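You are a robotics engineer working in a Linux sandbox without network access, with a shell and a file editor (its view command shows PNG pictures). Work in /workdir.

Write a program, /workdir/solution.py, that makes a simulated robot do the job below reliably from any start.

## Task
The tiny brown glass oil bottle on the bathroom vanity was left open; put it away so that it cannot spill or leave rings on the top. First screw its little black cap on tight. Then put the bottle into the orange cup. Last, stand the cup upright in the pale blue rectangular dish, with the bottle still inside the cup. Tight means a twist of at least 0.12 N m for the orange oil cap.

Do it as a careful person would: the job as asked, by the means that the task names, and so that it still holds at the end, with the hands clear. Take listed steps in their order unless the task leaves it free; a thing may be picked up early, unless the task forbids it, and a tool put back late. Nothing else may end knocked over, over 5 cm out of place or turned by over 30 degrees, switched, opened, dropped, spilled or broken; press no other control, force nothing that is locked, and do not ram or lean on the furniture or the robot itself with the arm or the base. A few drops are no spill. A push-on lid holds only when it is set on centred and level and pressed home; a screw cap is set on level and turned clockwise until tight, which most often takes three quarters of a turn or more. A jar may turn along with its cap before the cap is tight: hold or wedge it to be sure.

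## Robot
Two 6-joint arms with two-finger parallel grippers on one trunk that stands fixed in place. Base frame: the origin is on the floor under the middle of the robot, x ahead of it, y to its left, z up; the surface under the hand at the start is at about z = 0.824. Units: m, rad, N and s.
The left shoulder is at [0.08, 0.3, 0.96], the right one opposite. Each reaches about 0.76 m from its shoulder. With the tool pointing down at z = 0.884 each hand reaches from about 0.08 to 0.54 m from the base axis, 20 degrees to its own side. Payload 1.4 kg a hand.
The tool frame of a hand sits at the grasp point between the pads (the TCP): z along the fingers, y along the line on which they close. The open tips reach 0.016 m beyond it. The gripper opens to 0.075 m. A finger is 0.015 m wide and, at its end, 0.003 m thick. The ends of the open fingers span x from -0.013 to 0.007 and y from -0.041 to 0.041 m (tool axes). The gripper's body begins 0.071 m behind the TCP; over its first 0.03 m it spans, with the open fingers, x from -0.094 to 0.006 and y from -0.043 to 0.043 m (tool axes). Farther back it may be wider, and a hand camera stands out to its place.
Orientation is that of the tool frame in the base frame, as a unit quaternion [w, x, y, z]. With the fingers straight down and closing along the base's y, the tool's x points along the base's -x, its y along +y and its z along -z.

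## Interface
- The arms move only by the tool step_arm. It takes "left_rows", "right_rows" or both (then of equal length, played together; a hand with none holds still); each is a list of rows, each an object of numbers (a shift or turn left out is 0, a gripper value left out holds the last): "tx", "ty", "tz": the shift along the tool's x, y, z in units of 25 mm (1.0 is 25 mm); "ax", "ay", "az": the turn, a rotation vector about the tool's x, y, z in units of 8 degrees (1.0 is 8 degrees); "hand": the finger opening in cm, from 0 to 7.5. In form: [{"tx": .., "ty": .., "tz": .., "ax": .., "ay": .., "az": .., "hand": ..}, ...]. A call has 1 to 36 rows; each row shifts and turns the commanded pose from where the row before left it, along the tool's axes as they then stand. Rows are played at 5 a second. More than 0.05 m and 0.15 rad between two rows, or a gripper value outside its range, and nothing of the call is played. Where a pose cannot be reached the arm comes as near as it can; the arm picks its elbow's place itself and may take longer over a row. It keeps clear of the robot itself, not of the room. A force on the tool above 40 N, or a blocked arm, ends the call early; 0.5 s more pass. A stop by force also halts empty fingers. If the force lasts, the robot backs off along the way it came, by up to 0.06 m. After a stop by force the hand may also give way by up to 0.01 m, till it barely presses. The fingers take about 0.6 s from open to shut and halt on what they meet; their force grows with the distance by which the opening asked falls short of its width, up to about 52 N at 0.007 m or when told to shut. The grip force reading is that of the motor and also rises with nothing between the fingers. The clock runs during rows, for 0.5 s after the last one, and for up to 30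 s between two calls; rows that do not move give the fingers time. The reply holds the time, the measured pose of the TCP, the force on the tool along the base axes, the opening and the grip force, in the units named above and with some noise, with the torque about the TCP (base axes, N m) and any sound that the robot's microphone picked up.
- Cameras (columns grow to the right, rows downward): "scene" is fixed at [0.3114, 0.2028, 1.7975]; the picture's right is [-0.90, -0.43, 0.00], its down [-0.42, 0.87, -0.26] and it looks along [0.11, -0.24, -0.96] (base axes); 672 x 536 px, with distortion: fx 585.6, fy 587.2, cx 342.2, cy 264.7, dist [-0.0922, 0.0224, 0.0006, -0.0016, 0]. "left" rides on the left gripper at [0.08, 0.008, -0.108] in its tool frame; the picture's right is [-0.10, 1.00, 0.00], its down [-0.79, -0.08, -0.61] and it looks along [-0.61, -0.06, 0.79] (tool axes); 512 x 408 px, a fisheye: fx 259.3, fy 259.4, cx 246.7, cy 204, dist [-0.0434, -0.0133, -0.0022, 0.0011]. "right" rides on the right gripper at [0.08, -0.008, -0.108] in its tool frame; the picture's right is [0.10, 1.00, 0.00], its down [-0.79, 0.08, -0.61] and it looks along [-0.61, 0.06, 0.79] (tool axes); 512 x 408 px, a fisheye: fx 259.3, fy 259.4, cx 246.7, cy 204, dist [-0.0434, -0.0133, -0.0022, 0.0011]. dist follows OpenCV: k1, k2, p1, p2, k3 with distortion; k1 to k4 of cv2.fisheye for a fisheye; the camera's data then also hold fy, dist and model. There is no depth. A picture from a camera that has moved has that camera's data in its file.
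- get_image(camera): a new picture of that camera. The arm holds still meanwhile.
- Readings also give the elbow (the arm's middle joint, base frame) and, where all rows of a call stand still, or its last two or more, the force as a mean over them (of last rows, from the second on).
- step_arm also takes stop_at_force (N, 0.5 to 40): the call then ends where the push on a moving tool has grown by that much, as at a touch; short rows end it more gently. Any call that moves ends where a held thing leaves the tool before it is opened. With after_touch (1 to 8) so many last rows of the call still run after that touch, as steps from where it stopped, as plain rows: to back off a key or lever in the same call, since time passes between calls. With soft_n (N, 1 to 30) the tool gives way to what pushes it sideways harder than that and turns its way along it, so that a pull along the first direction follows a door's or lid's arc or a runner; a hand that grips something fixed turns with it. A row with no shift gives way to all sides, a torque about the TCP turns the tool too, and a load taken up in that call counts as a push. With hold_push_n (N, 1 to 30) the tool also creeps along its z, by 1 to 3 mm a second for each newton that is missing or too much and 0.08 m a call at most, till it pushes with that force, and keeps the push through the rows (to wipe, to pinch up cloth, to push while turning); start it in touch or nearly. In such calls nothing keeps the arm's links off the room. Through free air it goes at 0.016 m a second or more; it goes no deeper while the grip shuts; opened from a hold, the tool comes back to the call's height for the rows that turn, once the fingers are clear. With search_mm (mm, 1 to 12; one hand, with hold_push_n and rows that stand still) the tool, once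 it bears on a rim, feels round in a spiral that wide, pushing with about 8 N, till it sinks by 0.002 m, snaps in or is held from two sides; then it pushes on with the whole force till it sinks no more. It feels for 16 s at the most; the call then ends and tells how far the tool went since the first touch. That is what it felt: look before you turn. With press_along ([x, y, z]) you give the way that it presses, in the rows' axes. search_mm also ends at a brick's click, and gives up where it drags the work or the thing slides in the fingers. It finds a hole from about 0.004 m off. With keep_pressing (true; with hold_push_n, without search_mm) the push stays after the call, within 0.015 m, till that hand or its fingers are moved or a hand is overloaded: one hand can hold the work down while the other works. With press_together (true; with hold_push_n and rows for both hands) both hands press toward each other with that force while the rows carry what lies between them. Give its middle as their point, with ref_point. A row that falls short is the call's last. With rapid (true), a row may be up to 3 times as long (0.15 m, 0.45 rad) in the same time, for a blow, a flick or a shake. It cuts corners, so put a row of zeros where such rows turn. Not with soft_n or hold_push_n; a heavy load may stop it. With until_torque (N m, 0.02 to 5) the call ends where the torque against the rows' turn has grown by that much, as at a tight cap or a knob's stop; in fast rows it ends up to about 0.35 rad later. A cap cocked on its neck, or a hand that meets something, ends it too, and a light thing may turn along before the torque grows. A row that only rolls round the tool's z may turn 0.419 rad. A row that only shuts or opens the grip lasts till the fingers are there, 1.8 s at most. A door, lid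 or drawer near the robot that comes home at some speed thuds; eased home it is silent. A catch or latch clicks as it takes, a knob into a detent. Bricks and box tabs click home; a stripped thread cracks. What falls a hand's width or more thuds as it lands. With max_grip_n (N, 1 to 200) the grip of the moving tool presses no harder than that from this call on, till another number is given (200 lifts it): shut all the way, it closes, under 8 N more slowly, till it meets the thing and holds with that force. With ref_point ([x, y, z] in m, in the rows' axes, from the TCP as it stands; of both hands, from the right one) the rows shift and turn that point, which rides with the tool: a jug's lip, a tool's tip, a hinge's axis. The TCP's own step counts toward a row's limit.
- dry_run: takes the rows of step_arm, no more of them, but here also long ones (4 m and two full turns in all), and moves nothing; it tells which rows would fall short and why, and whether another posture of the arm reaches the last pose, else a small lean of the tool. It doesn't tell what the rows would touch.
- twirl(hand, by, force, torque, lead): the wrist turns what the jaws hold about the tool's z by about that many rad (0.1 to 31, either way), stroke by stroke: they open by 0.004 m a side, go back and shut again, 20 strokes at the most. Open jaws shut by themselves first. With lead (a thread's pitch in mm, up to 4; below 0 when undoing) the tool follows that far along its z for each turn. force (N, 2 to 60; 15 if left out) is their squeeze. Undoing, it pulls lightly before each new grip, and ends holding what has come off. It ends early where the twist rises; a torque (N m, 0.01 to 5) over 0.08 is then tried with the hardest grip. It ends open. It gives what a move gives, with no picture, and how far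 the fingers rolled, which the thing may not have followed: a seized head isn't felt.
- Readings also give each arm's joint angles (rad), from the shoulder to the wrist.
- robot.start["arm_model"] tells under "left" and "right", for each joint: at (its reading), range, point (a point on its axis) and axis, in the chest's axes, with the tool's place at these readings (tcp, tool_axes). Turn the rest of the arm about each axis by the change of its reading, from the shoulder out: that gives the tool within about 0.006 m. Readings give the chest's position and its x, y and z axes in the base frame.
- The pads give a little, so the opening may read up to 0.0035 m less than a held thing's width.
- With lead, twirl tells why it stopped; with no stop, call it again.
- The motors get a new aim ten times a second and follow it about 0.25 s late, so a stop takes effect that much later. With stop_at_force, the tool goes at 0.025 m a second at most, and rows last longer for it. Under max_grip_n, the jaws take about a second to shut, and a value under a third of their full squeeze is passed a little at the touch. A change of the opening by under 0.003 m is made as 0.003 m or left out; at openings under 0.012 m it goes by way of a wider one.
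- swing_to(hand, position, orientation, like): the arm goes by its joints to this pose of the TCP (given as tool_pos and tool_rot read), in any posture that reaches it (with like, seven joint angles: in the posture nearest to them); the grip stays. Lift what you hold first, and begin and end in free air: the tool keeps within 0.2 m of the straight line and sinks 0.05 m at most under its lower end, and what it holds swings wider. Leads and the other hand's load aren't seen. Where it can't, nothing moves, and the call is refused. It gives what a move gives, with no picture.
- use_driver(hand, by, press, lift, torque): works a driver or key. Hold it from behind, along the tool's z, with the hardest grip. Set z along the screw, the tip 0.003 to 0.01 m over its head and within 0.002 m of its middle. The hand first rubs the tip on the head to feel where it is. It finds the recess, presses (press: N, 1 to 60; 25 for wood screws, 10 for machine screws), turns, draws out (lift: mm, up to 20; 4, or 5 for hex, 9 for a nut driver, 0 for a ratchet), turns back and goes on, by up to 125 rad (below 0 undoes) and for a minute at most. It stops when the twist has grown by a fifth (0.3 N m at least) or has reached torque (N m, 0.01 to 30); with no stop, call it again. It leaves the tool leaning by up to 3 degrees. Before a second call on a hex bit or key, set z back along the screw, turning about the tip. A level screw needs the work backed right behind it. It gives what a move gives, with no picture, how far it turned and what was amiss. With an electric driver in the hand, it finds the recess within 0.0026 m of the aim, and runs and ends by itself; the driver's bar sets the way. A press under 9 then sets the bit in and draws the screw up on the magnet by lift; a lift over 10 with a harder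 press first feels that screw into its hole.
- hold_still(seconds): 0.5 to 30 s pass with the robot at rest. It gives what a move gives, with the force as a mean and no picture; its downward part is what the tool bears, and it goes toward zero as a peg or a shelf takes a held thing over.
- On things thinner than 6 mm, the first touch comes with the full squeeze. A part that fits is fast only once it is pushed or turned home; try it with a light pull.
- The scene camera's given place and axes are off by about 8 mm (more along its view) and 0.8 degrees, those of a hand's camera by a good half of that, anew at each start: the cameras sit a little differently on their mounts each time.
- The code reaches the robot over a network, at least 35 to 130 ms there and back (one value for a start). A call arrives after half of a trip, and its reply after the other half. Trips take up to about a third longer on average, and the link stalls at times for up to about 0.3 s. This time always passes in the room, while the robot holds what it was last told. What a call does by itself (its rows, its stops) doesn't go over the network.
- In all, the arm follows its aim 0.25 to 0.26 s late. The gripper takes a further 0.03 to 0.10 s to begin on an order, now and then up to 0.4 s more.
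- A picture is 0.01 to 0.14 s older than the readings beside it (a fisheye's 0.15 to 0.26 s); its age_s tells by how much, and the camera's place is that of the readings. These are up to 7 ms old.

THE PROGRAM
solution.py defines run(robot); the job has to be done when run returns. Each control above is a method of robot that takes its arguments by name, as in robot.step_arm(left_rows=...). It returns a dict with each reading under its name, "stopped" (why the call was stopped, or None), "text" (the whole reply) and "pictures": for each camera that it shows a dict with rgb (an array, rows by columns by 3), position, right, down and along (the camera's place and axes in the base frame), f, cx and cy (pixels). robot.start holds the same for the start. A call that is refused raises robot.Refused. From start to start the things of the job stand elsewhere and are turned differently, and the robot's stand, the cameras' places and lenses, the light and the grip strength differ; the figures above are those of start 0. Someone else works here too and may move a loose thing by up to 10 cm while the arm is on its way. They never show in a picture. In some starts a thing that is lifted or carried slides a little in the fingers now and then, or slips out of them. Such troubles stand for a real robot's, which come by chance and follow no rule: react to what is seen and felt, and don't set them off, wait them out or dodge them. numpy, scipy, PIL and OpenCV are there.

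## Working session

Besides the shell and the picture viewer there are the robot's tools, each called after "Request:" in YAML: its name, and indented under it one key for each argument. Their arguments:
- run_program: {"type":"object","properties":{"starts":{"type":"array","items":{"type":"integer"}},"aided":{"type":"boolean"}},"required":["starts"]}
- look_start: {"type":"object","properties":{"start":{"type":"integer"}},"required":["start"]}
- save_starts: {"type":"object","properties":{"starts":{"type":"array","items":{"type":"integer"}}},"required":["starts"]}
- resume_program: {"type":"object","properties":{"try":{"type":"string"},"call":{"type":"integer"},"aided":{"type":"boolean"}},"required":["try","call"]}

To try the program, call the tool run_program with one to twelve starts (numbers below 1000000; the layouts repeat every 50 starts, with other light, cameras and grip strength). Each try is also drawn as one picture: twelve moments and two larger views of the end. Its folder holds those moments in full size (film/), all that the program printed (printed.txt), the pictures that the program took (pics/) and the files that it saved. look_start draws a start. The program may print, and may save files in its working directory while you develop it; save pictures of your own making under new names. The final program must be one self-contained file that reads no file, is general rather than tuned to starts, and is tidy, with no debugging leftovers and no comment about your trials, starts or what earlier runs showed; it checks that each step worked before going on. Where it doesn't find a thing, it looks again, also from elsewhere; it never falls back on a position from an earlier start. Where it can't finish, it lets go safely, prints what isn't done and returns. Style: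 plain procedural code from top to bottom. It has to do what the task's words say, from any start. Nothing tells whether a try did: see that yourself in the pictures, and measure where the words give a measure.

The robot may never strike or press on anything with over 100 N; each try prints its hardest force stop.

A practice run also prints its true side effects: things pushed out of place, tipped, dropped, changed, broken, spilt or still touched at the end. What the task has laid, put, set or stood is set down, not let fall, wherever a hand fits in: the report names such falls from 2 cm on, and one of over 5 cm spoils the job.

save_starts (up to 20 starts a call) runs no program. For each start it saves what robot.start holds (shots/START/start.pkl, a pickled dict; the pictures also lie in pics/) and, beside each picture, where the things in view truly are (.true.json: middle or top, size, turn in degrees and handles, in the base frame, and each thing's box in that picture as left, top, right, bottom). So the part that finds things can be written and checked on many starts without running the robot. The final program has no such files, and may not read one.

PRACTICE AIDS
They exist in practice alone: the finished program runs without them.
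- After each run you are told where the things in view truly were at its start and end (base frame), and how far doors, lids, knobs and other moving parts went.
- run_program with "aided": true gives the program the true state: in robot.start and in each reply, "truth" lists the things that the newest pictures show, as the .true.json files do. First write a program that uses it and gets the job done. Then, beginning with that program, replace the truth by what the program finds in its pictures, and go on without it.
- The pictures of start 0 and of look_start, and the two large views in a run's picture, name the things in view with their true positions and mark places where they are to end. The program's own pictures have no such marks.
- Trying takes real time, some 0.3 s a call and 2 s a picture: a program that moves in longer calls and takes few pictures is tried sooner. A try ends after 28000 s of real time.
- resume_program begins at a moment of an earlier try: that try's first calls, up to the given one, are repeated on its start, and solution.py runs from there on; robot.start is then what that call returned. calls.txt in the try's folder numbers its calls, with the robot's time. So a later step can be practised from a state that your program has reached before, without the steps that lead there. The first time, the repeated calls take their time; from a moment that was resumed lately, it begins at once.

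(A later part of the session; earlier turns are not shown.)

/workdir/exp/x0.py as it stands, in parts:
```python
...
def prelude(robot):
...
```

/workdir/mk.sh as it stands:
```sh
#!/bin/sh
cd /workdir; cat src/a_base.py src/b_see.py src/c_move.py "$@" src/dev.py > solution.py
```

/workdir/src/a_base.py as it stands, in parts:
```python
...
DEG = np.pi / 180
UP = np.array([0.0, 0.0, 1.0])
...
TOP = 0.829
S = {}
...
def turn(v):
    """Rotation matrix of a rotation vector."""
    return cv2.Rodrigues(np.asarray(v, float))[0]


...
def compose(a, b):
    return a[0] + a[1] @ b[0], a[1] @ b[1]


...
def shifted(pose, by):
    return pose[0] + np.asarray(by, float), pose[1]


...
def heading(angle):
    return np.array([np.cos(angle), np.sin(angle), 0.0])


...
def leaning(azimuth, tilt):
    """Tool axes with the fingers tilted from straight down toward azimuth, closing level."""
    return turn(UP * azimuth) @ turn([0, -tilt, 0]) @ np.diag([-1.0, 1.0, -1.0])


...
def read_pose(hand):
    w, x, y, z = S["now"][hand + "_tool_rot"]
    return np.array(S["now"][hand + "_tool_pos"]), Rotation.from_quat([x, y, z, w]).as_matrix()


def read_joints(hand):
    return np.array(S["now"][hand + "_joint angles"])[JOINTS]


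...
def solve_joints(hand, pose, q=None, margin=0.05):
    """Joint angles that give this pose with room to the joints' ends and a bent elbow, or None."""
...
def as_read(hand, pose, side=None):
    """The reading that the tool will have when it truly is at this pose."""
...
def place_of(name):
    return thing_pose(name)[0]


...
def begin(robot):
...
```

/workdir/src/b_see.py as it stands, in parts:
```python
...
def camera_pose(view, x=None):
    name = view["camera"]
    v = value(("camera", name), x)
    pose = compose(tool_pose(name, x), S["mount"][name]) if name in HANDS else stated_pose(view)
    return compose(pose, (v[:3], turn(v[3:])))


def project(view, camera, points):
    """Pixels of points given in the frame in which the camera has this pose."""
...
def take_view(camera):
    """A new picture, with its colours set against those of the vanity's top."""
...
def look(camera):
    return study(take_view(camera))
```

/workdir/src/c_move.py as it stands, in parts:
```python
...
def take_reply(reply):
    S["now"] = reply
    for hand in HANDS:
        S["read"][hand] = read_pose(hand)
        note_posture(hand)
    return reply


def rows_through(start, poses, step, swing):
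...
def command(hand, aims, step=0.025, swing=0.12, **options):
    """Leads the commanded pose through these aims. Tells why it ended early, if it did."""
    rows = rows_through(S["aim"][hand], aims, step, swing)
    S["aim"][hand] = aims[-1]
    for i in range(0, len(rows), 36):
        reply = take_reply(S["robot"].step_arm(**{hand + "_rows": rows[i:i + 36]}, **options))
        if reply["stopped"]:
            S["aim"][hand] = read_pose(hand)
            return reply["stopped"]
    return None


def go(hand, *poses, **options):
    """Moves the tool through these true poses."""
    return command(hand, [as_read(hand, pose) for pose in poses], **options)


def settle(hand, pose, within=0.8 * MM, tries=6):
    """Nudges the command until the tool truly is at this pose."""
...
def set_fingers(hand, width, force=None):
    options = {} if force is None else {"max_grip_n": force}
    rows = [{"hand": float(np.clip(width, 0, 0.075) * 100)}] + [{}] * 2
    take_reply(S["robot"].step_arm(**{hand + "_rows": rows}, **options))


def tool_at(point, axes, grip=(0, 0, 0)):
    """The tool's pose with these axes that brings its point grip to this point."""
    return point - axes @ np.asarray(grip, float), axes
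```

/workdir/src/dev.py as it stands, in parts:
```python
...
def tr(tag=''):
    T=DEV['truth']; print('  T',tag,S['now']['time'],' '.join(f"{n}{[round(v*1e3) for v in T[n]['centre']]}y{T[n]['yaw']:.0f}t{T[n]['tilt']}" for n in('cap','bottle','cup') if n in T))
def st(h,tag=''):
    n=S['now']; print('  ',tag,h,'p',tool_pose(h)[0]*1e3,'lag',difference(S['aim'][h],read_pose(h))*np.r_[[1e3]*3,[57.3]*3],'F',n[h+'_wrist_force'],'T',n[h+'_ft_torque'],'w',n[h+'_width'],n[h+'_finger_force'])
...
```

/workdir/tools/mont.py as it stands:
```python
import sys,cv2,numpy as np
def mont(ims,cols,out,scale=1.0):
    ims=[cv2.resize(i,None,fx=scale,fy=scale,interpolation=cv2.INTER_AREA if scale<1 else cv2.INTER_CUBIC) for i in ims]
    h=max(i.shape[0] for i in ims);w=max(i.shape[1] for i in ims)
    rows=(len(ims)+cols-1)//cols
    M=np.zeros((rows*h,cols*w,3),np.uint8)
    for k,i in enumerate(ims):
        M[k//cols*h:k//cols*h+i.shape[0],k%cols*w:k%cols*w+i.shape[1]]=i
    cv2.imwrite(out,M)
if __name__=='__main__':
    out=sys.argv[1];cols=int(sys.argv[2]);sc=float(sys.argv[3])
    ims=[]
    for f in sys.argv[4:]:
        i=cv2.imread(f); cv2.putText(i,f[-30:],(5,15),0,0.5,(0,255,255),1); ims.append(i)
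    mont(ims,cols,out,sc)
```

```bash
cd /workdir
cat > tools/fric.py <<'E'
import pickle,sys
exec(open('/workdir/src/a_base.py').read()+open('/workdir/src/b_see.py').read())
np.set_printoptions(precision=1,suppress=True,linewidth=200,floatmode='fixed')
log=pickle.load(open(sys.argv[1],'rb')); h=sys.argv[2]
class R: start=log[0][2]
begin(R)
aim=read_pose(h); qa=solve_joints(h,aim,read_joints(h),-.1); q=qa.copy()
for i,(n,k,r) in enumerate(log):
    if n!='step_arm': continue
    S['now']=r
    if h+'_rows' not in k: continue
    for row in k[h+'_rows']:
        aim=compose(aim,(np.array([row.get(a,0) for a in('tx','ty','tz')])*.025,turn(np.array([row.get(a,0) for a in('ax','ay','az')])*8*DEG)))
    if r['stopped'] or 'out of reach' in r['text']: aim=read_pose(h)
    q2=solve_joints(h,read_pose(h),read_joints(h),-.1); qa2=solve_joints(h,aim,q2,-.1)
    if q2 is None or qa2 is None: continue
    f=lambda v:' '.join(f'{x*1e3:6.1f}' if abs(x)<.1 else f'{x*1e3:6.0f}' for x in v)
    print(f'{i:3d} dA',f(qa2-qa),'| dq',f(q2-q),'| lag',f(qa2-q2))
    q,qa=q2,qa2
E
python3 tools/fric.py runs/006_start12/log.pkl left | head -80
```

```text
  1 dA   -0.0  -40.6   -302    342   -0.0    0.0 | dq    1.9  -34.1   -287    339   -0.0   -0.2 | lag   -1.9   -6.5  -15.7    3.6    0.0    0.2
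  3 dA   93.2   -466    495   -376  -21.1  -69.7 | dq   82.5   -462    474   -370  -19.5  -67.6 | lag    8.9  -10.6    5.0   -2.3   -1.6   -1.9
  6 dA    368    396   -326   -162   36.8   98.3 | dq    371    376   -310   -166   29.1   94.0 | lag    6.3    9.6  -11.4    1.7    6.1    2.4
  8 dA    262  -38.9   50.0   79.8  -67.4   -220 | dq    265  -22.2   44.4   68.4  -59.3   -213 | lag    3.1   -7.1   -5.8   13.2   -1.9   -4.0
 10 dA   -411   -281    701   -913   -246   -114 | dq   -397   -288    694   -894   -236   -111 | lag  -11.1    0.3    1.3   -5.8  -11.5   -7.1
 12 dA   -244   -6.9   -442    760    244    168 | dq   -255  -18.8   -429    750    224    156 | lag    0.4   12.2  -11.7    4.1    8.5    5.3
 21 dA   -0.0    0.0   -0.0    0.0   -0.0    0.0 | dq   -0.4    2.2   -3.5    3.6    2.4    1.1 | lag    0.8   10.0   -8.3    0.5    6.1    4.2
 22 dA   74.4    799   -703   -271  -17.7    5.2 | dq   71.6    795   -720   -257   -6.8   13.0 | lag    3.6   14.4    8.6  -13.2   -4.7   -3.6
 24 dA    2.7   29.5   92.2   -119   -3.8   -3.1 | dq    2.1   31.4   94.3   -127   -4.4   -2.5 | lag    4.2   12.5    6.5   -5.1   -4.2   -4.2
 25 dA    3.5    9.3    7.5   -7.1   -2.6   -2.7 | dq    1.7    9.1    6.4   -5.1   -4.7   -3.0 | lag    6.0   12.6    7.7   -7.0   -2.1   -3.9
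 26 dA    2.0    2.5    1.2   -1.1    0.5   -1.5 | dq    1.1    3.8    8.9  -10.7   -0.0   -1.1 | lag    7.0   11.3   -0.1    2.5   -1.6   -4.2
 27 dA    1.2   -0.6   -5.9    7.7    0.3   -0.4 | dq    0.4   -0.2    0.8   -0.6    0.3    0.3 | lag    7.8   10.9   -6.8   10.8   -1.5   -5.0
 28 dA    0.9   -0.5   -6.4    8.0    0.1   -0.7 | dq    3.0    2.7   -6.6   14.7    1.4    0.6 | lag    5.7    7.7   -6.5    4.2   -2.8   -6.3
 29 dA   -1.4   -1.7   -4.3    0.8   -0.5   -1.7 | dq   -0.3    0.8   -3.1    2.3   -0.2   -0.2 | lag    4.6    5.1   -7.6    2.7   -3.1   -7.7
 30 dA   -1.2   -2.4   -1.7   -1.1   -0.3   -1.5 | dq   -3.5   -1.4  -11.4    6.5   -1.6   -0.8 | lag    6.9    4.2    2.0   -4.9   -1.8   -8.4
 32 dA   -5.3    5.3   42.8  -54.7    4.2    8.1 | dq   -0.2    1.7   31.5  -45.7    1.6   -0.9 | lag    1.9    7.7   13.3  -13.8    0.9    0.7
 33 dA    1.5    6.2   12.3  -14.2    0.7    0.6 | dq    0.2   -0.4   26.9  -29.2    0.7    1.9 | lag    3.1   14.4   -1.2    1.2    0.9   -0.6
 34 dA    1.3    5.9   -7.8    8.3    0.1   -0.7 | dq    1.4    6.4   -0.4    4.8    0.4   -0.6 | lag    2.9   13.9   -8.6    4.6    0.6   -0.6
 35 dA    0.2    1.5   -9.1    6.5   -0.1   -0.4 | dq    1.5    0.5   -5.3    2.8    1.0    1.2 | lag    1.5   14.9  -12.4    8.3   -0.6   -2.3
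 36 dA    0.2    1.0   -5.5    5.6   -0.7   -1.2 | dq    0.0    0.0    0.0    0.0    0.0    0.0 | lag    1.7   15.9  -17.9   14.0   -1.3   -3.5
 37 dA    0.2    1.0   -5.6    5.6   -0.7   -1.2 | dq   -0.2   -0.1   -1.4    1.5   -0.1   -0.2 | lag    2.1   17.0  -22.1   18.1   -1.8   -4.5
 39 dA    0.0    0.0   -0.0    0.0    0.0   -0.0 | dq   -1.8    3.8   -8.8    7.2   -1.9   -3.3 | lag    3.9   13.2  -13.3   10.9    0.1   -1.2
 41 dA   -2.9  -46.7  -51.6   87.0    1.3    1.8 | dq   -0.8  -21.8  -53.9   90.3    1.5   -1.3 | lag    1.9  -11.7  -10.9    7.6   -0.1    1.9
 43 dA   -1.4   -6.6   -318    339   -0.0   -0.3 | dq    0.2  -26.6   -303    330    2.2   -0.3 | lag    0.2    8.2  -26.1   17.2   -2.3    1.9
 46 dA    672   -568   1026   -435    346    420 | dq    668   -577   1006   -424    334    421 | lag    4.3   17.1   -6.4    6.5    9.5    0.6
 49 dA    4.3   21.1   21.1  -30.1    4.6    1.9 | dq    1.9   25.5   12.7  -18.3    3.2    1.0 | lag    6.6   12.7    2.0   -5.4   10.9    1.5
 50 dA    4.5    0.9    7.8   -9.4    3.8    3.0 | dq    1.6    1.1    0.9   -1.8    0.3   -0.6 | lag    9.6   12.4    8.8  -13.0   14.4    5.1
 51 dA    3.2    0.0    6.9   -7.9    3.6    3.2 | dq    6.3    2.4   12.7  -15.2   10.4    6.8 | lag    6.5   10.0    3.0   -5.7    7.6    1.5
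 52 dA   -1.4   -2.4   -2.5    3.8   -3.9   -1.9 | dq   -0.2   -0.3    0.4   -0.1   -0.1   -0.1 | lag    5.3    7.9    0.1   -1.8    3.9   -0.2
 53 dA   -1.3   -2.1   -2.9    4.4   -3.9   -2.0 | dq   -0.7    0.1    0.2    3.4   -6.9   -3.9 | lag    4.7    5.7   -3.0   -0.9    6.9    1.7
 54 dA   -0.9   -2.0   -3.8    3.0   -1.1    0.0 | dq   -1.0    0.0    0.4   -0.6    0.1    1.0 | lag    4.8    3.7   -7.3    2.7    5.8    0.7
 57 dA   -1.9    5.0    2.0   -7.4   -1.2   -1.5 | dq   -1.0    0.4   -1.3    0.7   -0.6   -0.8 | lag    3.9    8.3   -3.9   -5.4    5.2   -0.0
 58 dA   -1.0    5.1    1.8   -7.1   -0.6   -0.8 | dq    0.2    5.9   -2.0   -0.5    0.8    0.9 | lag    2.7    7.6   -0.1  -12.0    3.8   -1.7
 59 dA   -0.9    4.8    2.3   -7.2   -0.6   -0.8 | dq    0.5    2.8    0.9   -8.6    0.5   -0.9 | lag    1.3    9.6    1.2  -10.6    2.7   -1.6
 60 dA   -1.0    2.6    5.1   -7.9   -0.6   -0.8 | dq   -2.9    1.4    1.1   -9.0   -1.8    0.5 | lag    3.2   10.8    5.2   -9.6    3.9   -2.8
 61 dA   -0.6   -0.3    9.0   -8.8   -0.4   -0.5 | dq    1.1    0.9    2.6  -12.6    1.8    0.7 | lag    1.5    9.5   11.6   -5.8    1.7   -4.0
 62 dA   -0.9   -3.6   13.4  -10.0   -0.5   -0.7 | dq    0.0   -0.4    3.0  -13.6   -0.5   -0.3 | lag    0.6    6.3   22.1   -2.2    1.6   -4.4
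 63 dA   -1.0   -7.1   18.0  -11.2   -0.6   -0.8 | dq   -0.2   -6.6   15.3  -21.4   -0.4   -2.9 | lag   -0.2    5.8   24.8    8.1    1.4   -2.3
 64 dA   -0.8   -7.5   18.6  -11.3   -0.5   -0.7 | dq   -0.2   -8.9   19.6  -18.3    0.1    0.3 | lag   -0.8    7.3   23.8   15.1    0.8   -3.2
 65 dA   -0.7   -4.6   14.8  -10.4   -0.4   -0.6 | dq    0.8   -6.0   13.3  -17.2    1.7   -0.2 | lag   -2.3    8.7   25.3   22.0   -1.3   -3.6
 66 dA   -1.0   -4.3   14.5  -10.4   -0.6   -0.8 | dq   -1.1   -5.7   13.4  -18.1   -0.5    1.3 | lag   -2.2   10.1   26.4   29.8   -1.4   -5.7
 67 dA   -0.5   -4.1   14.2  -10.2   -0.3   -0.4 | dq    0.1   -6.5   16.0  -22.1    0.5   -0.9 | lag   -2.9   12.5   24.6   41.7   -2.2   -5.2
 68 dA   -0.5   -4.0   14.1  -10.2   -0.3   -0.4 | dq   -0.1   -4.1    9.6  -13.2    0.1    0.3 | lag   -3.2   12.6   29.1   44.7   -2.6   -5.9
 69 dA    0.0    0.0   -0.0    0.0    0.0   -0.0 | dq   -3.2    5.0   30.0   38.2    0.5    0.3 | lag    0.0    7.6   -0.9    6.5   -3.2   -6.2
 70 dA   -0.0  -65.0  -98.8    150    3.0    6.2 | dq   -1.4  -44.6  -92.8    151   -2.9   -1.5 | lag    1.3  -12.9   -7.0    5.4    2.7    1.5
 73 dA    0.0    0.0   -0.0    0.0    0.0    0.0 | dq    0.8    0.2   -1.5    1.5    0.5    0.6 | lag    0.6  -13.1   -5.4    3.9    2.2    0.8
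 74 dA   -109    176    931  -1798   -344   -343 | dq   -107    152    918  -1780   -340   -335 | lag   -1.3   11.4    8.5  -14.1   -1.7   -6.7
 76 dA    3.4   83.1  -62.3  -23.8    0.7    2.2 | dq    2.9   80.9  -47.8  -23.6    1.9   -0.9 | lag   -0.7   13.6   -6.0  -14.3   -3.0   -3.6
 77 dA    5.5   11.9  -23.1    1.3    1.5    3.3 | dq    2.9   24.7  -25.8  -20.9    0.6    3.5 | lag    1.9    0.8   -3.3    7.9   -2.0   -3.8
 78 dA    3.6   -4.7   -1.4   11.9    1.3    1.0 | dq   -0.7   -1.2   -3.3   17.4   -6.4   -2.5 | lag    6.2   -2.8   -1.4    2.5    5.7   -0.3
 79 dA    5.2   -5.1    0.8    3.0    5.5    2.7 | dq    2.2   -0.6    0.4   -0.3    3.3    1.9 | lag    9.2   -7.3   -0.9    5.8    7.8    0.5
 80 dA    3.4   -4.5    0.6    3.2    3.5    1.3 | dq    4.9   -3.7   -1.6   10.4    1.9   -0.7 | lag    7.7   -8.0    1.3   -1.4    9.4    2.5
 81 dA    1.4   -2.2    1.6   -3.9    2.0    1.7 | dq    5.4    1.9    0.6   -4.4    9.8    5.6 | lag    3.8  -12.1    2.3   -0.8    1.6   -1.3
 83 dA    2.4   57.5   -162    111    4.5    1.2 | dq   -0.0   47.5   -151   80.9    1.3   -0.1 | lag    6.2   -2.1   -8.9   29.3    4.8   -0.0
 84 dA    4.3    0.6   -7.3   19.5    3.2    0.2 | dq    3.2   -3.2  -11.0   38.5    2.7   -0.1 | lag    7.3    1.7   -5.3   10.2    5.3    0.3
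 85 dA    2.4    0.6    0.6   -5.4    1.9    0.1 | dq    4.1    0.8    0.1    1.0   -0.3   -0.5 | lag    5.7    1.4   -4.8    3.9    7.5    0.9
 86 dA   -1.1   -0.4    0.5   -5.6    1.5    0.3 | dq    0.6    1.0   -0.7   -2.2    2.3    1.2 | lag    3.9    0.0   -3.6    0.4    6.7    0.0
 87 dA   -1.5   -0.9    1.1   -4.4   -0.2   -0.5 | dq   -0.1   -0.9   -1.3   -0.7    6.2   -0.3 | lag    2.5    0.1   -1.1   -3.3    0.4   -0.2
 88 dA   -1.1   -0.1    2.2   -5.8   -4.0   -0.1 | dq   -1.4    0.5    0.9   -8.2   -3.1    1.7 | lag    2.9   -0.5    0.1   -0.9   -0.6   -2.0
 91 dA   -3.2    5.5    0.0   -4.6   -5.8   -1.9 | dq   -2.7    1.5    0.1   -4.2   -5.3   -1.7 | lag    2.4    3.5    0.0   -1.2   -1.1   -2.2
 92 dA   -1.2   -1.1    2.4    1.1   -1.0   -0.2 | dq    0.0   -0.7    0.4   -1.4   -2.0    0.7 | lag    1.2    3.1    2.0    1.3   -0.1   -3.1
 93 dA   -1.3   -0.4    2.2    1.9    0.3   -0.8 | dq   -1.2    2.5    0.1   -2.6   -1.2   -0.2 | lag    1.2    0.3    4.1    5.7    1.4   -3.6
 94 dA   -0.3   -2.4    2.0    4.0    1.2   -0.5 | dq    0.9   -1.1    0.4    2.4    2.9   -0.5 | lag   -0.1   -1.0    5.8    7.3   -0.2   -3.7
 95 dA   -0.9   -1.6    1.9    2.3   -0.7   -0.2 | dq   -0.5    1.1    0.7   -0.7   -0.2   -2.7 | lag   -0.5   -3.6    7.0   10.2   -0.7   -1.1
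 96 dA    0.0   -0.0   -0.0    0.0    0.0   -0.0 | dq    0.6   -1.9    0.8    2.6   -0.0    0.5 | lag   -1.0   -1.7    6.2    7.7   -0.7   -1.6
122 dA   -0.0    0.0    0.0   -0.0   -0.0   -0.0 | dq  -11.3    4.4    7.9  -43.2   -5.9   15.4 | lag   10.3   -6.1   -1.7   50.9    5.2  -17.0
123 dA  -25.3  -29.5    141   -169  -17.0   22.2 | dq  -15.0  -35.6    139   -118  -11.9    5.2 | lag    0.0    0.0    0.0    0.0    0.0    0.0
125 dA   -4.4   -721   -196    917   -4.3   -0.6 | dq  -10.9   -719   -165    946  -12.1   -0.2 | lag    6.5   -2.4  -30.8  -28.7    7.7   -0.4
126 dA  -18.8   -146   -459    617  -16.8   10.5 | dq  -12.3   -148   -490    589   -9.1   10.2 | lag    0.0    0.0    0.0    0.0    0.0    0.0
```

```bash
cd /workdir; python3 - <<'E'
import re
p='src/c_move.py'; s=open(p).read()
s=s.replace('''        if reply["stopped"]:
            S["aim"][hand] = read_pose(hand)
            return reply["stopped"]
''','''        if reply["stopped"] or "out of reach" in reply["text"]:
            S["aim"][hand] = read_pose(hand)
            return reply["stopped"] or "out of reach"
''')
open(p,'w').write(s)
E
cat > exp/x3.py <<'E'
def dry(h,*poses):
    rows=rows_through(S['aim'][h],[as_read(h,p) for p in poses],.5,3)
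    return S['robot'].dry_run(**{h+'_rows':rows})['text']
def run(robot):
    prelude(robot)
    h='left'
    # friction study
    P=(np.array([.42,.10,1.0]),leaning(-30*DEG,35*DEG))
    for d in ([0,0,.04],[0,0,-.04],[.03,0,0]):
        go(h,shifted(P,d)); go(h,P,step=.01); st(h,'moved')
        for n in (1,1,5,5,15,15):
            take_reply(robot.step_arm(left_rows=[{}]*n)); st(h,f'zero{n}')
        take_reply(robot.hold_still(seconds=3)); st(h,'still')
    go(h,shifted(P,[0,0,.04])); go(h,P,step=.004); st(h,'slow')
    for i in range(10): command(h,[shifted(S['aim'][h],-UP*.002)],step=.0005); st(h,'creep')
    go('left',(np.array([.45,.25,1.0]),leaning(-10*DEG,30*DEG)))
    h='right'; set_fingers(h,.055); set_fingers('left',.03)
    for az,tilt in ((0,78),(0,72),(15,84)):
        R=leaning(az*DEG,tilt*DEG); g=lambda back,up=0:tool_at(place_of('bottle')+UP*(.022+up)-heading(az*DEG)*back,R,[0,0,.006])
        print('HOLD',az,tilt,dry(h,g(.06,.12),g(.05,.01),g(0)))
        go(h,g(.06,.12),g(.05,.01)); look(h); settle(h,g(.03)); look(h)
        go(h,g(0),step=.006); settle(h,g(0),.0015); look(h); st(h); tr(); print(S['now']['right_joint angles'],S['now']['right_elbow'])
        for t in (15,40):
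            for a in (-20,-35,-50,-70,-90,-110):
                f=lambda up:tool_at(place_of('bottle')+UP*(.06+up),leaning(a*DEG,t*DEG),[0,0,.008])
                print('  dry',t,a,dry('left',f(.1),*[f(u) for u in np.arange(.05,-.031,-.005)])[:120])
        go(h,g(.05),step=.01); go(h,g(.06,.1))
E
./mk.sh exp/x0.py exp/x3.py
```

```text
(no output)
```

Request:
run_program:
  starts: [12]
  aided: true

```text
start 12: the program ran to its end; ended at 153 s after 133 calls; force stops 0; side effects: none; picture: runs/007_start12/film.png
truly, at the start (base frame, m): orange oil bottle middle [0.388, -0.002, 0.858], turned 43.0 degrees; orange cup middle [0.503, 0.081, 0.872], turned -47.0 degrees; soap dish middle [0.45, -0.136, 0.839], turned 46.0 degrees; curling iron middle [0.508, -0.355, 0.843], turned -45.0 degrees; hair dryer cord middle [0.432, -0.401, 0.927]; coil hair tie middle [0.401, -0.394, 0.974], turned 35.0 degrees; curling iron clamp middle [0.542, -0.389, 0.861], turned to -0.0 degrees (shut 0.0, open 20.0); curling iron cord middle [0.525, -0.306, 0.719]; water spray trigger middle [0.607, -0.275, 0.96], turned to -0.0 degrees (shut 0.0, open 22.0); fuchsia lipstick middle [0.378, -0.449, 0.995], turned -45.0 degrees; glass ring dish middle [0.453, -0.445, 0.985], turned -45.0 degrees; water spray bottle middle [0.636, -0.291, 0.917], turned -120.0 degrees; fuchsia lipstick cap middle [0.378, -0.449, 1.02], turned -45.0 degrees; orange oil cap middle [0.643, 0.205, 0.837], turned -45.0 degrees; coil hair tie middle [0.393, -0.495, 0.974], turned -5.0 degrees; toilet flush lever middle [0.439, -0.482, 0.728], turned to -0.0 degrees (shut 0.0, open 32.0)
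truly, at the end (base frame, m): orange oil bottle middle [0.388, -0.002, 0.858], turned 43.0 degrees; orange cup middle [0.503, 0.081, 0.872], turned -47.0 degrees; soap dish middle [0.45, -0.136, 0.839], turned 46.0 degrees; orange oil cap middle [0.643, 0.205, 0.837], turned -45.0 degrees; curling iron switch middle [0.465, -0.312, 0.866], slid to 0.0 (shut 0.0, open 0.012); water spray trigger middle [0.607, -0.275, 0.96], turned to -0.0 degrees (shut 0.0, open 22.0); coil hair tie middle [0.401, -0.394, 0.974], turned 35.0 degrees; curling iron middle [0.508, -0.355, 0.843], turned -45.0 degrees; hair dryer cord middle [0.432, -0.401, 0.927]; curling iron cord middle [0.525, -0.306, 0.719]; water spray bottle middle [0.636, -0.291, 0.917], turned -120.0 degrees; fuchsia lipstick middle [0.378, -0.449, 0.995], turned -45.0 degrees; curling iron clamp middle [0.542, -0.389, 0.861], turned to -0.0 degrees (shut 0.0, open 20.0); fuchsia lipstick cap middle [0.378, -0.449, 1.02], turned -45.0 degrees; sink stopper middle [0.704, -0.022, 0.711], slid to 0.0 (shut 0.0, open 0.006); glass ring dish middle [0.453, -0.445, 0.985], turned -45.0 degrees
truly, parts that move: curling iron clamp turns from 0 (shut) to 20 (open) degrees: -0 at the start, -0 to -0 on the way, -0 at the end; water spray trigger turns from 0 (shut) to 22 (open) degrees: -0 at the start, -0 to -0 on the way, -0 at the end; toilet flush lever turns from 0 (shut) to 32 (open) degrees: -0 at the start, -0 to -0 on the way, -0 at the end; curling iron switch slides from 0 (shut) to 12 (open) mm: 0 at the start, 0 to 0 on the way, 0 at the end; black claw clip jaw turns from 0 (shut) to 45 (open) degrees: -0 at the start, -0 to -0 on the way, -0 at the end; sink stopper slides from 0 (shut) to 6 (open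) mm: 0 at the start, 0 to 0 on the way, 0 at the end; beard wash pump slides from 0 (shut) to 14 (open) mm: -0 at the start, -0 to -0 on the way, -0 at the end; cold sink handle turns from 0 (shut) to 70 (open) degrees: 0 at the start, 0 to 0 on the way, 0 at the end
0, 2.32, -0.661, 2.492, 0.489] [0.132, -0.1822, 1.1959]
  dry 15 -20 left hand would fall short: row 4, 5, 6, 7, 8, 9, 10, 11, 12, 13, 14, 15, 16, 17, 18 (row 4: the arm would meet the othe
  dry 15 -35 every row is in reach
  dry 15 -50 every row is in reach
  dry 15 -70 every row is in reach
  dry 15 -90 every row is in reach
  dry 15 -110 left hand would fall short: row 1 (row 1: joint 4 at its end (1 is at the shoulder); short by 0.004 m and 0.017 rad; ano
  dry 40 -20 left hand would fall short: row 1, 2, 3, 4, 5, 6, 7, 8, 9, 10, 11, 12, 13, 14, 15, 16, 17, 18 (row 1: the arm would meet
  dry 40 -35 left hand would fall short: row 18 (row 18: the arm would meet the other arm; short by 0.004 m and 0.0 rad; no clear pos
  dry 40 -50 every row is in reach
  dry 40 -70 every row is in reach
  dry 40 -90 every row is in reach
  dry 40 -110 every row is in reach
HOLD 15 84 every row is in reach
 pic14 right fingers:0.85/0.98 cup:0.59/0.72 bottle:0.48/1.00 cap:0.00/1.00! dish:0.08/1.00! | cap[-0.8 -0.6 -0. ]t0/0 bottle[-1.5 -0.3  0.5]t0/0 cup[-1.4 -0.7 -0.5]t0/0 dish[-2.8 -1.  -0. ]t0/0 0.3s
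   !! 116 step_arm None ['right hand out of reach, approached as far as the arm can: row 1 (row 1: joint 4 at its end (1 is at the shoulder); short by 0.004 m and 0.017 rad)']
 pic15 right fingers:0.63/1.00 cup:0.50/0.69! bottle:0.46/1.00 cap:0.00/1.00! dish:0.05/1.00! | cap[-0.7 -0.6 -0. ]t0/0 bottle[-1.5 -0.3  0.5]t0/0 cup[-1.4 -0.7 -0.5]t0/0 dish[-2.8 -1.  -0. ]t0/0 0.4s
 pic16 right fingers:0.54/1.00 cup:0.41/0.67! bottle:0.48/1.00 cap:0.12/1.00! dish:0.02/0.73! | cap[-0.8 -0.7 -0. ]t0/0 bottle[-1.5 -0.3  0.5]t0/0 cup[-1.4 -0.8 -0.5]t0/0 dish[-2.9 -1.  -0. ]t0/0 0.4s
    right p [380.36  -4.01 853.34] lag [-0.42  0.18 -0.52 -0.17  0.2   0.21] F [-0.9, -2.2, 2.0] T [0.08, -0.02, -0.05] w 0.0551 0.1
  T  146.9 cap[643, 205, 837]y-45t0 bottle[388, -2, 858]y43t0 cup[503, 81, 872]y-47t0
[0.983, 0.644, 0.0, 2.545, -1.499, 2.265, 0.096] [0.1591, -0.1521, 1.1711]
  dry 15 -20 every row is in reach
  dry 15 -35 every row is in reach
  dry 15 -50 every row is in reach
  dry 15 -70 every row is in reach
  dry 15 -90 every row is in reach
  dry 15 -110 left hand would fall short: row 1 (row 1: joint 4 at its end (1 is at the shoulder); short by 0.004 m and 0.017 rad; ano
  dry 40 -20 every row is in reach
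  dry 40 -35 every row is in reach
  dry 40 -50 every row is in reach
  dry 40 -70 every row is in reach
  dry 40 -90 every row is in reach
  dry 40 -110 every row is in reach
```

```bash
cd /workdir; sed -n '8,82p' runs/007_start12/printed.txt | cut -c1-150; python3 tools/mont.py /tmp/m.png 3 0.55 runs/007_start12/o008.jpg runs/007_start12/o009.jpg runs/007_start12/o010.jpg runs/007_start12/o011.jpg runs/007_start12/o013.jpg runs/007_start12/o016.jpg
```

```text
   moved left p [ 419.79  101.3  1000.86] lag [-0.13 -1.1  -0.68 -0.03 -0.12  0.05] F [1.7, -1.2, 4.0] T [0.03, 0.08, -0.01] w 0.0749 0.0
   zero1 left p [ 419.79  101.2  1000.86] lag [-0.13 -1.   -0.68 -0.03 -0.12  0.05] F [2.1, -1.0, 2.4] T [0.04, 0.06, -0.04] w 0.0749 0.2
   zero1 left p [ 419.69  101.19 1000.87] lag [-0.03 -1.   -0.68 -0.03 -0.12  0.05] F [1.7, -0.2, 1.7] T [0.0, 0.04, -0.03] w 0.0749 0.0
   zero5 left p [ 419.59  101.19 1000.77] lag [ 0.07 -1.   -0.58 -0.03 -0.12  0.05] F [2.8, -0.2, 2.2] T [0.03, 0.09, -0.03] w 0.0749 0.1
   zero5 left p [ 419.59  101.19 1000.67] lag [ 0.07 -1.   -0.48 -0.03 -0.12  0.05] F [1.8, -1.3, 2.0] T [0.03, 0.02, -0.06] w 0.0749 0.1
   zero15 left p [ 419.39  101.08 1000.58] lag [ 0.27 -0.9  -0.38 -0.03 -0.12  0.05] F [2.3, 0.0, 0.3] T [0.02, 0.09, -0.04] w 0.0749 0.1
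   zero15 left p [ 419.3   101.02 1000.57] lag [ 0.37 -0.8  -0.38 -0.03 -0.12  0.05] F [1.1, -0.3, 0.8] T [0.02, 0.03, -0.04] w 0.0749 0.1
   still left p [ 419.    100.9  1000.48] lag [ 0.67 -0.7  -0.28 -0.09 -0.22  0.16] F [1.5, -0.1, 0.4] T [0.0, 0.03, -0.06] w 0.0749 0.0
   moved left p [419.36 100.1  996.86] lag [ 0.63 -0.65  2.92 -0.13 -0.29  0.16] F [-3.2, 2.3, -3.2] T [-0.04, -0.04, -0.03] w 0.0749 0.1
   zero1 left p [419.44 100.1  997.05] lag [ 0.53 -0.65  2.72 -0.07 -0.19  0.05] F [-1.7, 1.1, -1.9] T [-0.08, -0.02, -0.03] w 0.0749 0.1
   zero1 left p [419.44 100.1  997.05] lag [ 0.53 -0.65  2.72 -0.07 -0.19  0.05] F [-2.3, 1.6, -2.3] T [-0.04, -0.07, -0.04] w 0.0749 0.2
   zero5 left p [419.41  99.98 997.15] lag [ 0.53 -0.55  2.62 -0.07 -0.19  0.05] F [-2.1, 2.0, -1.5] T [-0.07, -0.05, -0.06] w 0.0749 0.0
   zero5 left p [419.52  99.89 997.34] lag [ 0.43 -0.45  2.42 -0.07 -0.19  0.05] F [-1.6, 0.6, -2.2] T [-0.04, -0.04, -0.03] w 0.0749 0.1
   zero15 left p [419.64  99.7  997.64] lag [ 0.33 -0.25  2.12 -0.07 -0.19  0.05] F [-0.9, 1.4, -1.6] T [-0.02, -0.05, -0.03] w 0.0749 0.0
   zero15 left p [419.75  99.61 997.84] lag [ 0.23 -0.15  1.92 -0.04 -0.09  0.04] F [0.0, 0.6, -1.4] T [0.0, -0.05, -0.04] w 0.0749 0.2
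   still left p [419.73  99.49 998.03] lag [ 0.23 -0.05  1.72 -0.04 -0.09  0.04] F [-1.4, 1.1, -2.5] T [-0.04, -0.03, -0.03] w 0.0749 0.0
   moved left p [420.85 104.29 998.29] lag [-0.2  -2.27  1.92 -0.22 -0.42  0.21] F [5.6, -2.3, 3.5] T [0.04, 0.08, -0.09] w 0.0749 0.0
   zero1 left p [420.8  104.41 998.18] lag [-0.1  -2.27  2.02 -0.25 -0.53  0.21] F [3.0, -1.1, 1.3] T [0.0, 0.05, -0.03] w 0.0749 0.0
   zero1 left p [420.8  104.41 998.08] lag [-0.1  -2.27  2.12 -0.25 -0.53  0.21] F [4.1, -1.9, 1.7] T [0.02, 0.05, -0.09] w 0.0749 0.0
   zero5 left p [420.7  104.41 998.09] lag [-0.   -2.27  2.12 -0.28 -0.52  0.32] F [2.2, -0.1, 2.3] T [0.02, 0.07, -0.06] w 0.0749 0.1
   zero5 left p [420.59 104.4  997.99] lag [ 0.1  -2.27  2.22 -0.28 -0.52  0.32] F [3.5, -1.9, 1.6] T [0.05, 0.03, -0.02] w 0.0749 0.0
   zero15 left p [420.38 104.29 997.89] lag [ 0.3  -2.17  2.32 -0.28 -0.52  0.32] F [3.7, -1.4, 0.8] T [0.04, 0.05, -0.08] w 0.0749 0.0
   zero15 left p [420.02 104.29 997.91] lag [ 0.7  -2.17  2.32 -0.28 -0.52  0.32] F [3.0, -0.5, 1.6] T [-0.02, 0.07, -0.06] w 0.0749 0.1
   still left p [419.82 104.28 997.92] lag [ 0.9  -2.17  2.32 -0.28 -0.52  0.32] F [4.3, -1.3, 1.6] T [0.02, 0.07, -0.05] w 0.0749 0.0
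   slow left p [ 419.97  100.88 1001.55] lag [-0.33 -0.7  -1.38  0.01 -0.25  0.2 ] F [2.6, -0.8, 1.2] T [0.03, 0.05, -0.08] w 0.0749 0.2
   creep left p [420.63 100.82 999.13] lag [-1.13 -0.9  -0.98  0.08 -0.16  0.08] F [3.2, -1.4, 3.4] T [0.04, 0.13, -0.01] w 0.0749 0.1
   creep left p [420.69 100.79 997.52] lag [-1.03 -0.6  -1.38  0.08 -0.01  0.21] F [1.8, -0.8, 2.7] T [0.03, 0.06, 0.01] w 0.0749 0.0
   creep left p [419.91 100.98 995.46] lag [-0.23 -0.8  -1.28  0.08 -0.16  0.08] F [2.5, -0.5, 1.4] T [0.02, 0.06, -0.04] w 0.0749 0.0
   creep left p [420.   100.96 994.35] lag [-0.33 -0.8  -2.18  0.01 -0.25  0.2 ] F [1.6, -1.7, 1.2] T [0.03, 0.05, -0.02] w 0.0749 0.0
   creep left p [420.45 100.37 993.04] lag [-0.73 -0.2  -2.88  0.08 -0.01  0.21] F [2.0, -0.4, 1.1] T [0.03, 0.04, -0.02] w 0.0749 0.2
   creep left p [420.76 100.37 991.52] lag [-1.03 -0.2  -3.38  0.08 -0.01  0.21] F [1.5, -0.7, 2.1] T [0.02, 0.02, 0.0] w 0.0749 0.0
   creep left p [419.87 100.74 988.66] lag [-0.13 -0.6  -2.48  0.08 -0.16  0.08] F [1.8, -0.6, 3.0] T [0.01, 0.01, -0.03] w 0.0749 0.1
   creep left p [420.26 100.53 988.14] lag [-0.53 -0.4  -3.98  0.08 -0.01  0.21] F [-0.1, 0.3, 1.1] T [0.01, 0.04, -0.03] w 0.0749 0.0
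   creep left p [420.59 100.16 986.01] lag [-0.83 -0.   -3.88  0.22  0.07  0.24] F [2.1, -0.1, 1.9] T [0.03, 0.06, -0.02] w 0.0749 0.0
   creep left p [420.54  99.88 984.91] lag [-1.03 -0.2  -4.78  0.15  0.09  0.1 ] F [1.7, -0.1, 1.1] T [0.01, 0.08, -0.03] w 0.0749 0.1
HOLD 0 78 every row is in reach
 pic8 right fingers:0.94/1.00 cup:0.73/0.91 bottle:0.48/1.00 cap:0.22/1.00! dish:0.06/1.00! | cap[-0.2  0.1 -0.1]t0/0 bottle[-1.  -0.1  0.5]t0/0 cup[-
 pic9 right fingers:0.90/1.00 cup:0.64/0.86 bottle:0.30/1.00! cap:0.00/1.00! dish:0.02/1.00! | cap[-0.3 -0.  -0.1]t0/0 bottle[-1.  -0.1  0.5]t0/0 cup[
 pic10 right fingers:0.80/1.00 cup:0.55/0.72 bottle:0.45/1.00 cap:0.00/1.00! dish:0.00/0.89! | cap[-0.5 -0.2 -0.1]t0/0 bottle[-1.1 -0.1  0.5]t0/0 cup[
    right p [381.18  -2.64 853.03] lag [ 0.64  1.59 -1.21 -0.03 -0.19  0.13] F [-1.9, -1.1, 2.5] T [-0.01, 0.02, -0.02] w 0.0551 0.1
  T  116.3 cap[643, 205, 837]y-45t0 bottle[388, -2, 858]y43t0 cup[503, 81, 872]y-47t0
[1.044, 0.545, 0.0, 2.372, -0.951, 2.553, 0.36] [0.139, -0.164, 1.186]
  dry 15 -20 left hand would fall short: row 10 (row 10: the arm would meet the other arm; short by 0.004 m and 0.0 rad; another post
  dry 15 -35 every row is in reach
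  dry 15 -50 every row is in reach
  dry 15 -70 every row is in reach
  dry 15 -90 every row is in reach
  dry 15 -110 left hand would fall short: row 1 (row 1: joint 4 at its end (1 is at the shoulder); short by 0.004 m and 0.035 rad; ano
  dry 40 -20 left hand would fall short: row 2, 3, 4, 5, 6, 7, 8, 9, 10, 11, 12, 13, 14, 15, 16, 17, 18 (row 2: the arm would meet th
  dry 40 -35 every row is in reach
  dry 40 -50 every row is in reach
  dry 40 -70 every row is in reach
  dry 40 -90 every row is in reach
  dry 40 -110 every row is in reach
HOLD 0 72 every row is in reach
 pic11 right fingers:0.90/1.00 cup:0.79/0.88 bottle:0.61/1.00 cap:0.78/1.00 dish:0.13/1.00! | cap[-0.5 -0.3 -0. ]t0/0 bottle[-1.2 -0.1  0.5]t0/0 cup[-
 pic12 right fingers:0.94/0.99 cup:0.70/0.82 bottle:0.45/1.00 cap:0.29/1.00! dish:0.04/1.00! | cap[-0.6 -0.4 -0. ]t0/0 bottle[-1.2 -0.1  0.6]t0/0 cup[
 pic13 right fingers:0.97/1.00 cup:0.59/0.69 bottle:0.53/1.00 cap:0.19/1.00! dish:0.00/1.00! | cap[-0.7 -0.5 -0. ]t0/0 bottle[-1.4 -0.2  0.6]t0/0 cup[
    right p [380.54  -2.04 855.31] lag [ 2.43  1.57 -1.19 -0.09 -0.35  0.16] F [-3.0, -1.5, 2.0] T [-0.07, -0.01, -0.04] w 0.0551 0.2
  T  131.7 cap[643, 205, 837]y-45t0 bottle[388, -2, 858]y43t0 cup[503, 81, 872]y-47t0
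[1.025, 0.466, 0.0, 2.32, -0.661, 2.492, 0.489] [0.132, -0.1822, 1.1959]
  dry 15 -20 left hand would fall short: row 4, 5, 6, 7, 8, 9, 10, 11, 12, 13, 14, 15, 16, 17, 18 (row 4: the arm would meet the othe
  dry 15 -35 every row is in reach
  dry 15 -50 every row is in reach
  dry 15 -70 every row is in reach
  dry 15 -90 every row is in reach
  dry 15 -110 left hand would fall short: row 1 (row 1: joint 4 at its end (1 is at the shoulder); short by 0.004 m and 0.017 rad; ano
  dry 40 -20 left hand would fall short: row 1, 2, 3, 4, 5, 6, 7, 8, 9, 10, 11, 12, 13, 14, 15, 16, 17, 18 (row 1: the arm would meet
  dry 40 -35 left hand would fall short: row 18 (row 18: the arm would meet the other arm; short by 0.004 m and 0.0 rad; no clear pos
  dry 40 -50 every row is in reach
  dry 40 -70 every row is in reach
  dry 40 -90 every row is in reach
  dry 40 -110 every row is in reach
HOLD 15 84 every row is in reach
 pic14 right fingers:0.85/0.98 cup:0.59/0.72 bottle:0.48/1.00 cap:0.00/1.00! dish:0.08/1.00! | cap[-0.8 -0.6 -0. ]t0/0 bottle[-1.5 -0.3  0.5]t0/0 cup[
```

View /tmp/m.png

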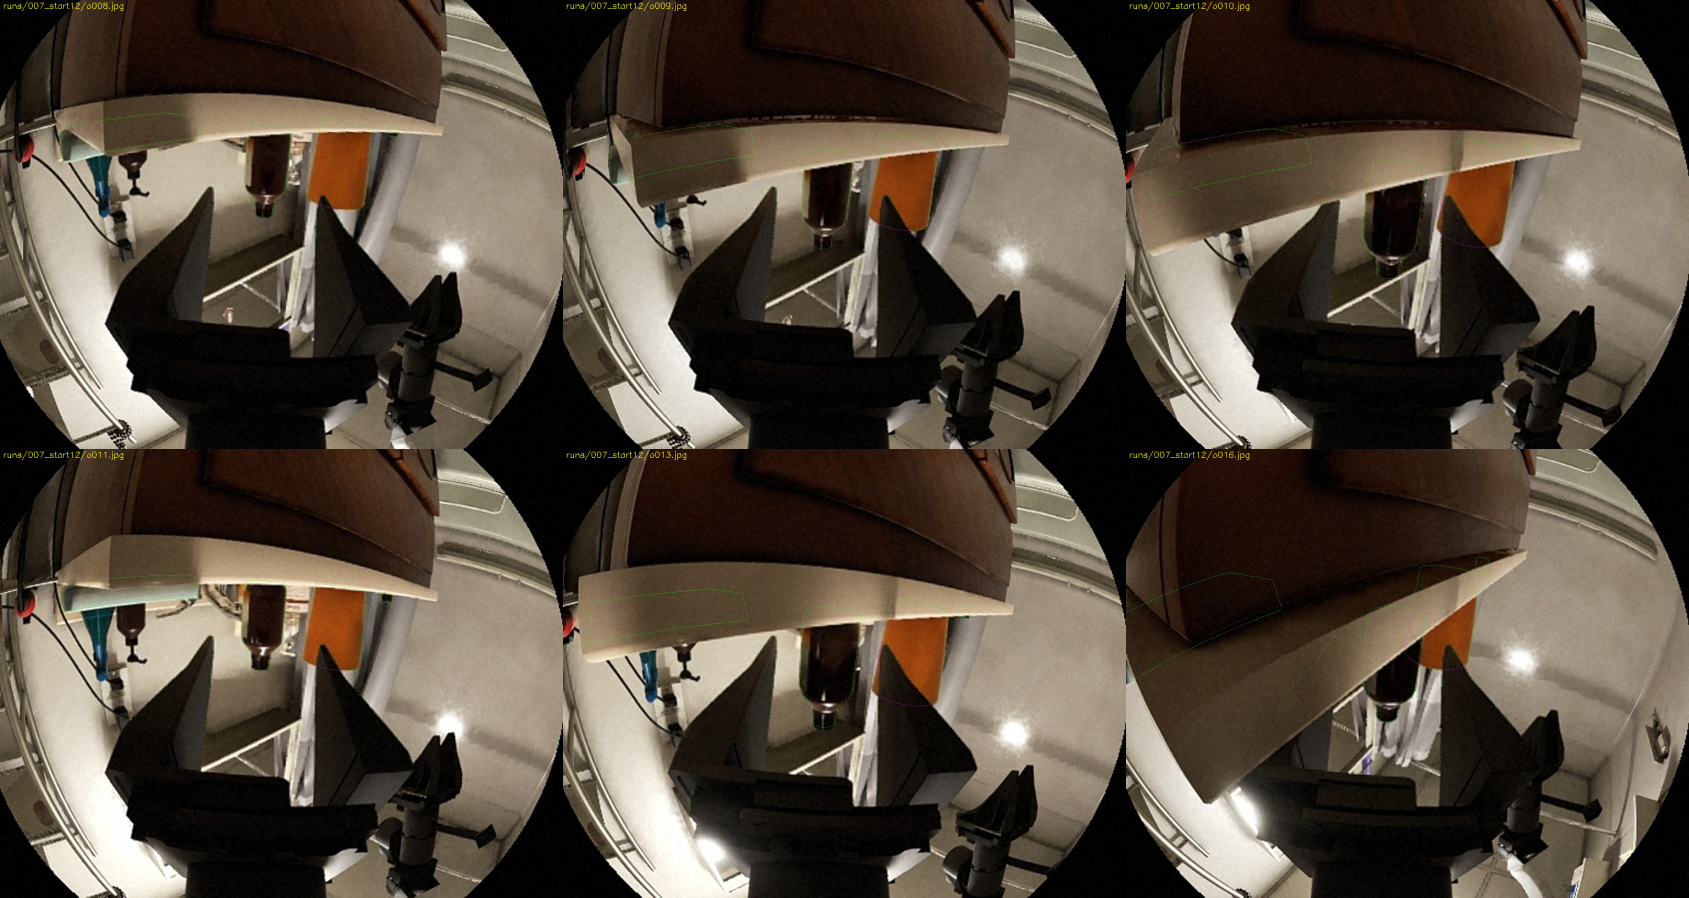

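```bash
cd /workdir
cat > tools/off.py <<'E'
import pickle,sys,json,time
exec(''.join(open('/workdir/src/'+f).read() for f in ('a_base.py','b_see.py','c_move.py')))
np.set_printoptions(precision=1,suppress=True,linewidth=200)
sys.path.insert(0,'/workdir/tools'); from mont import mont
TN={'orange oil cap':'cap','orange oil bottle':'bottle','orange cup':'cup','soap dish':'dish'}
class Fake:
    def __init__(s,k):
        s.start=pickle.load(open(f'/workdir/shots/{k}/start.pkl','rb')); s.truth={}
        for c in('scene','left','right'):
            for t in json.load(open(f'/workdir/shots/{k}/pics/000_{c}.true.json'))['things']:
                if t['name'] in TN: s.truth[TN[t['name']]]=t
    def get_image(s,camera): return s.start
E
cat > /tmp/t.py <<'E'
exec(open('/workdir/tools/off.py').read())
ims=[]
for k in (0,2,4,9,13,17,21,26):
    r=Fake(k); begin(r); v=take_view('scene')
    x,y=np.meshgrid(np.arange(.1,1.1,.003),np.arange(.6,-.6,-.003))
    px=project(v,camera_pose(v),np.stack([x,y,0*x+TOP],-1)).astype(np.float32)
    ims.append(np.clip(cv2.remap(v['colour'].astype(np.float32),px[...,0],px[...,1],cv2.INTER_LINEAR),0,255).astype(np.uint8)[...,::-1])
mont(ims,4,'/tmp/m.png',1.25)
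E
python3 /tmp/t.py
```

```text
(no output)
```

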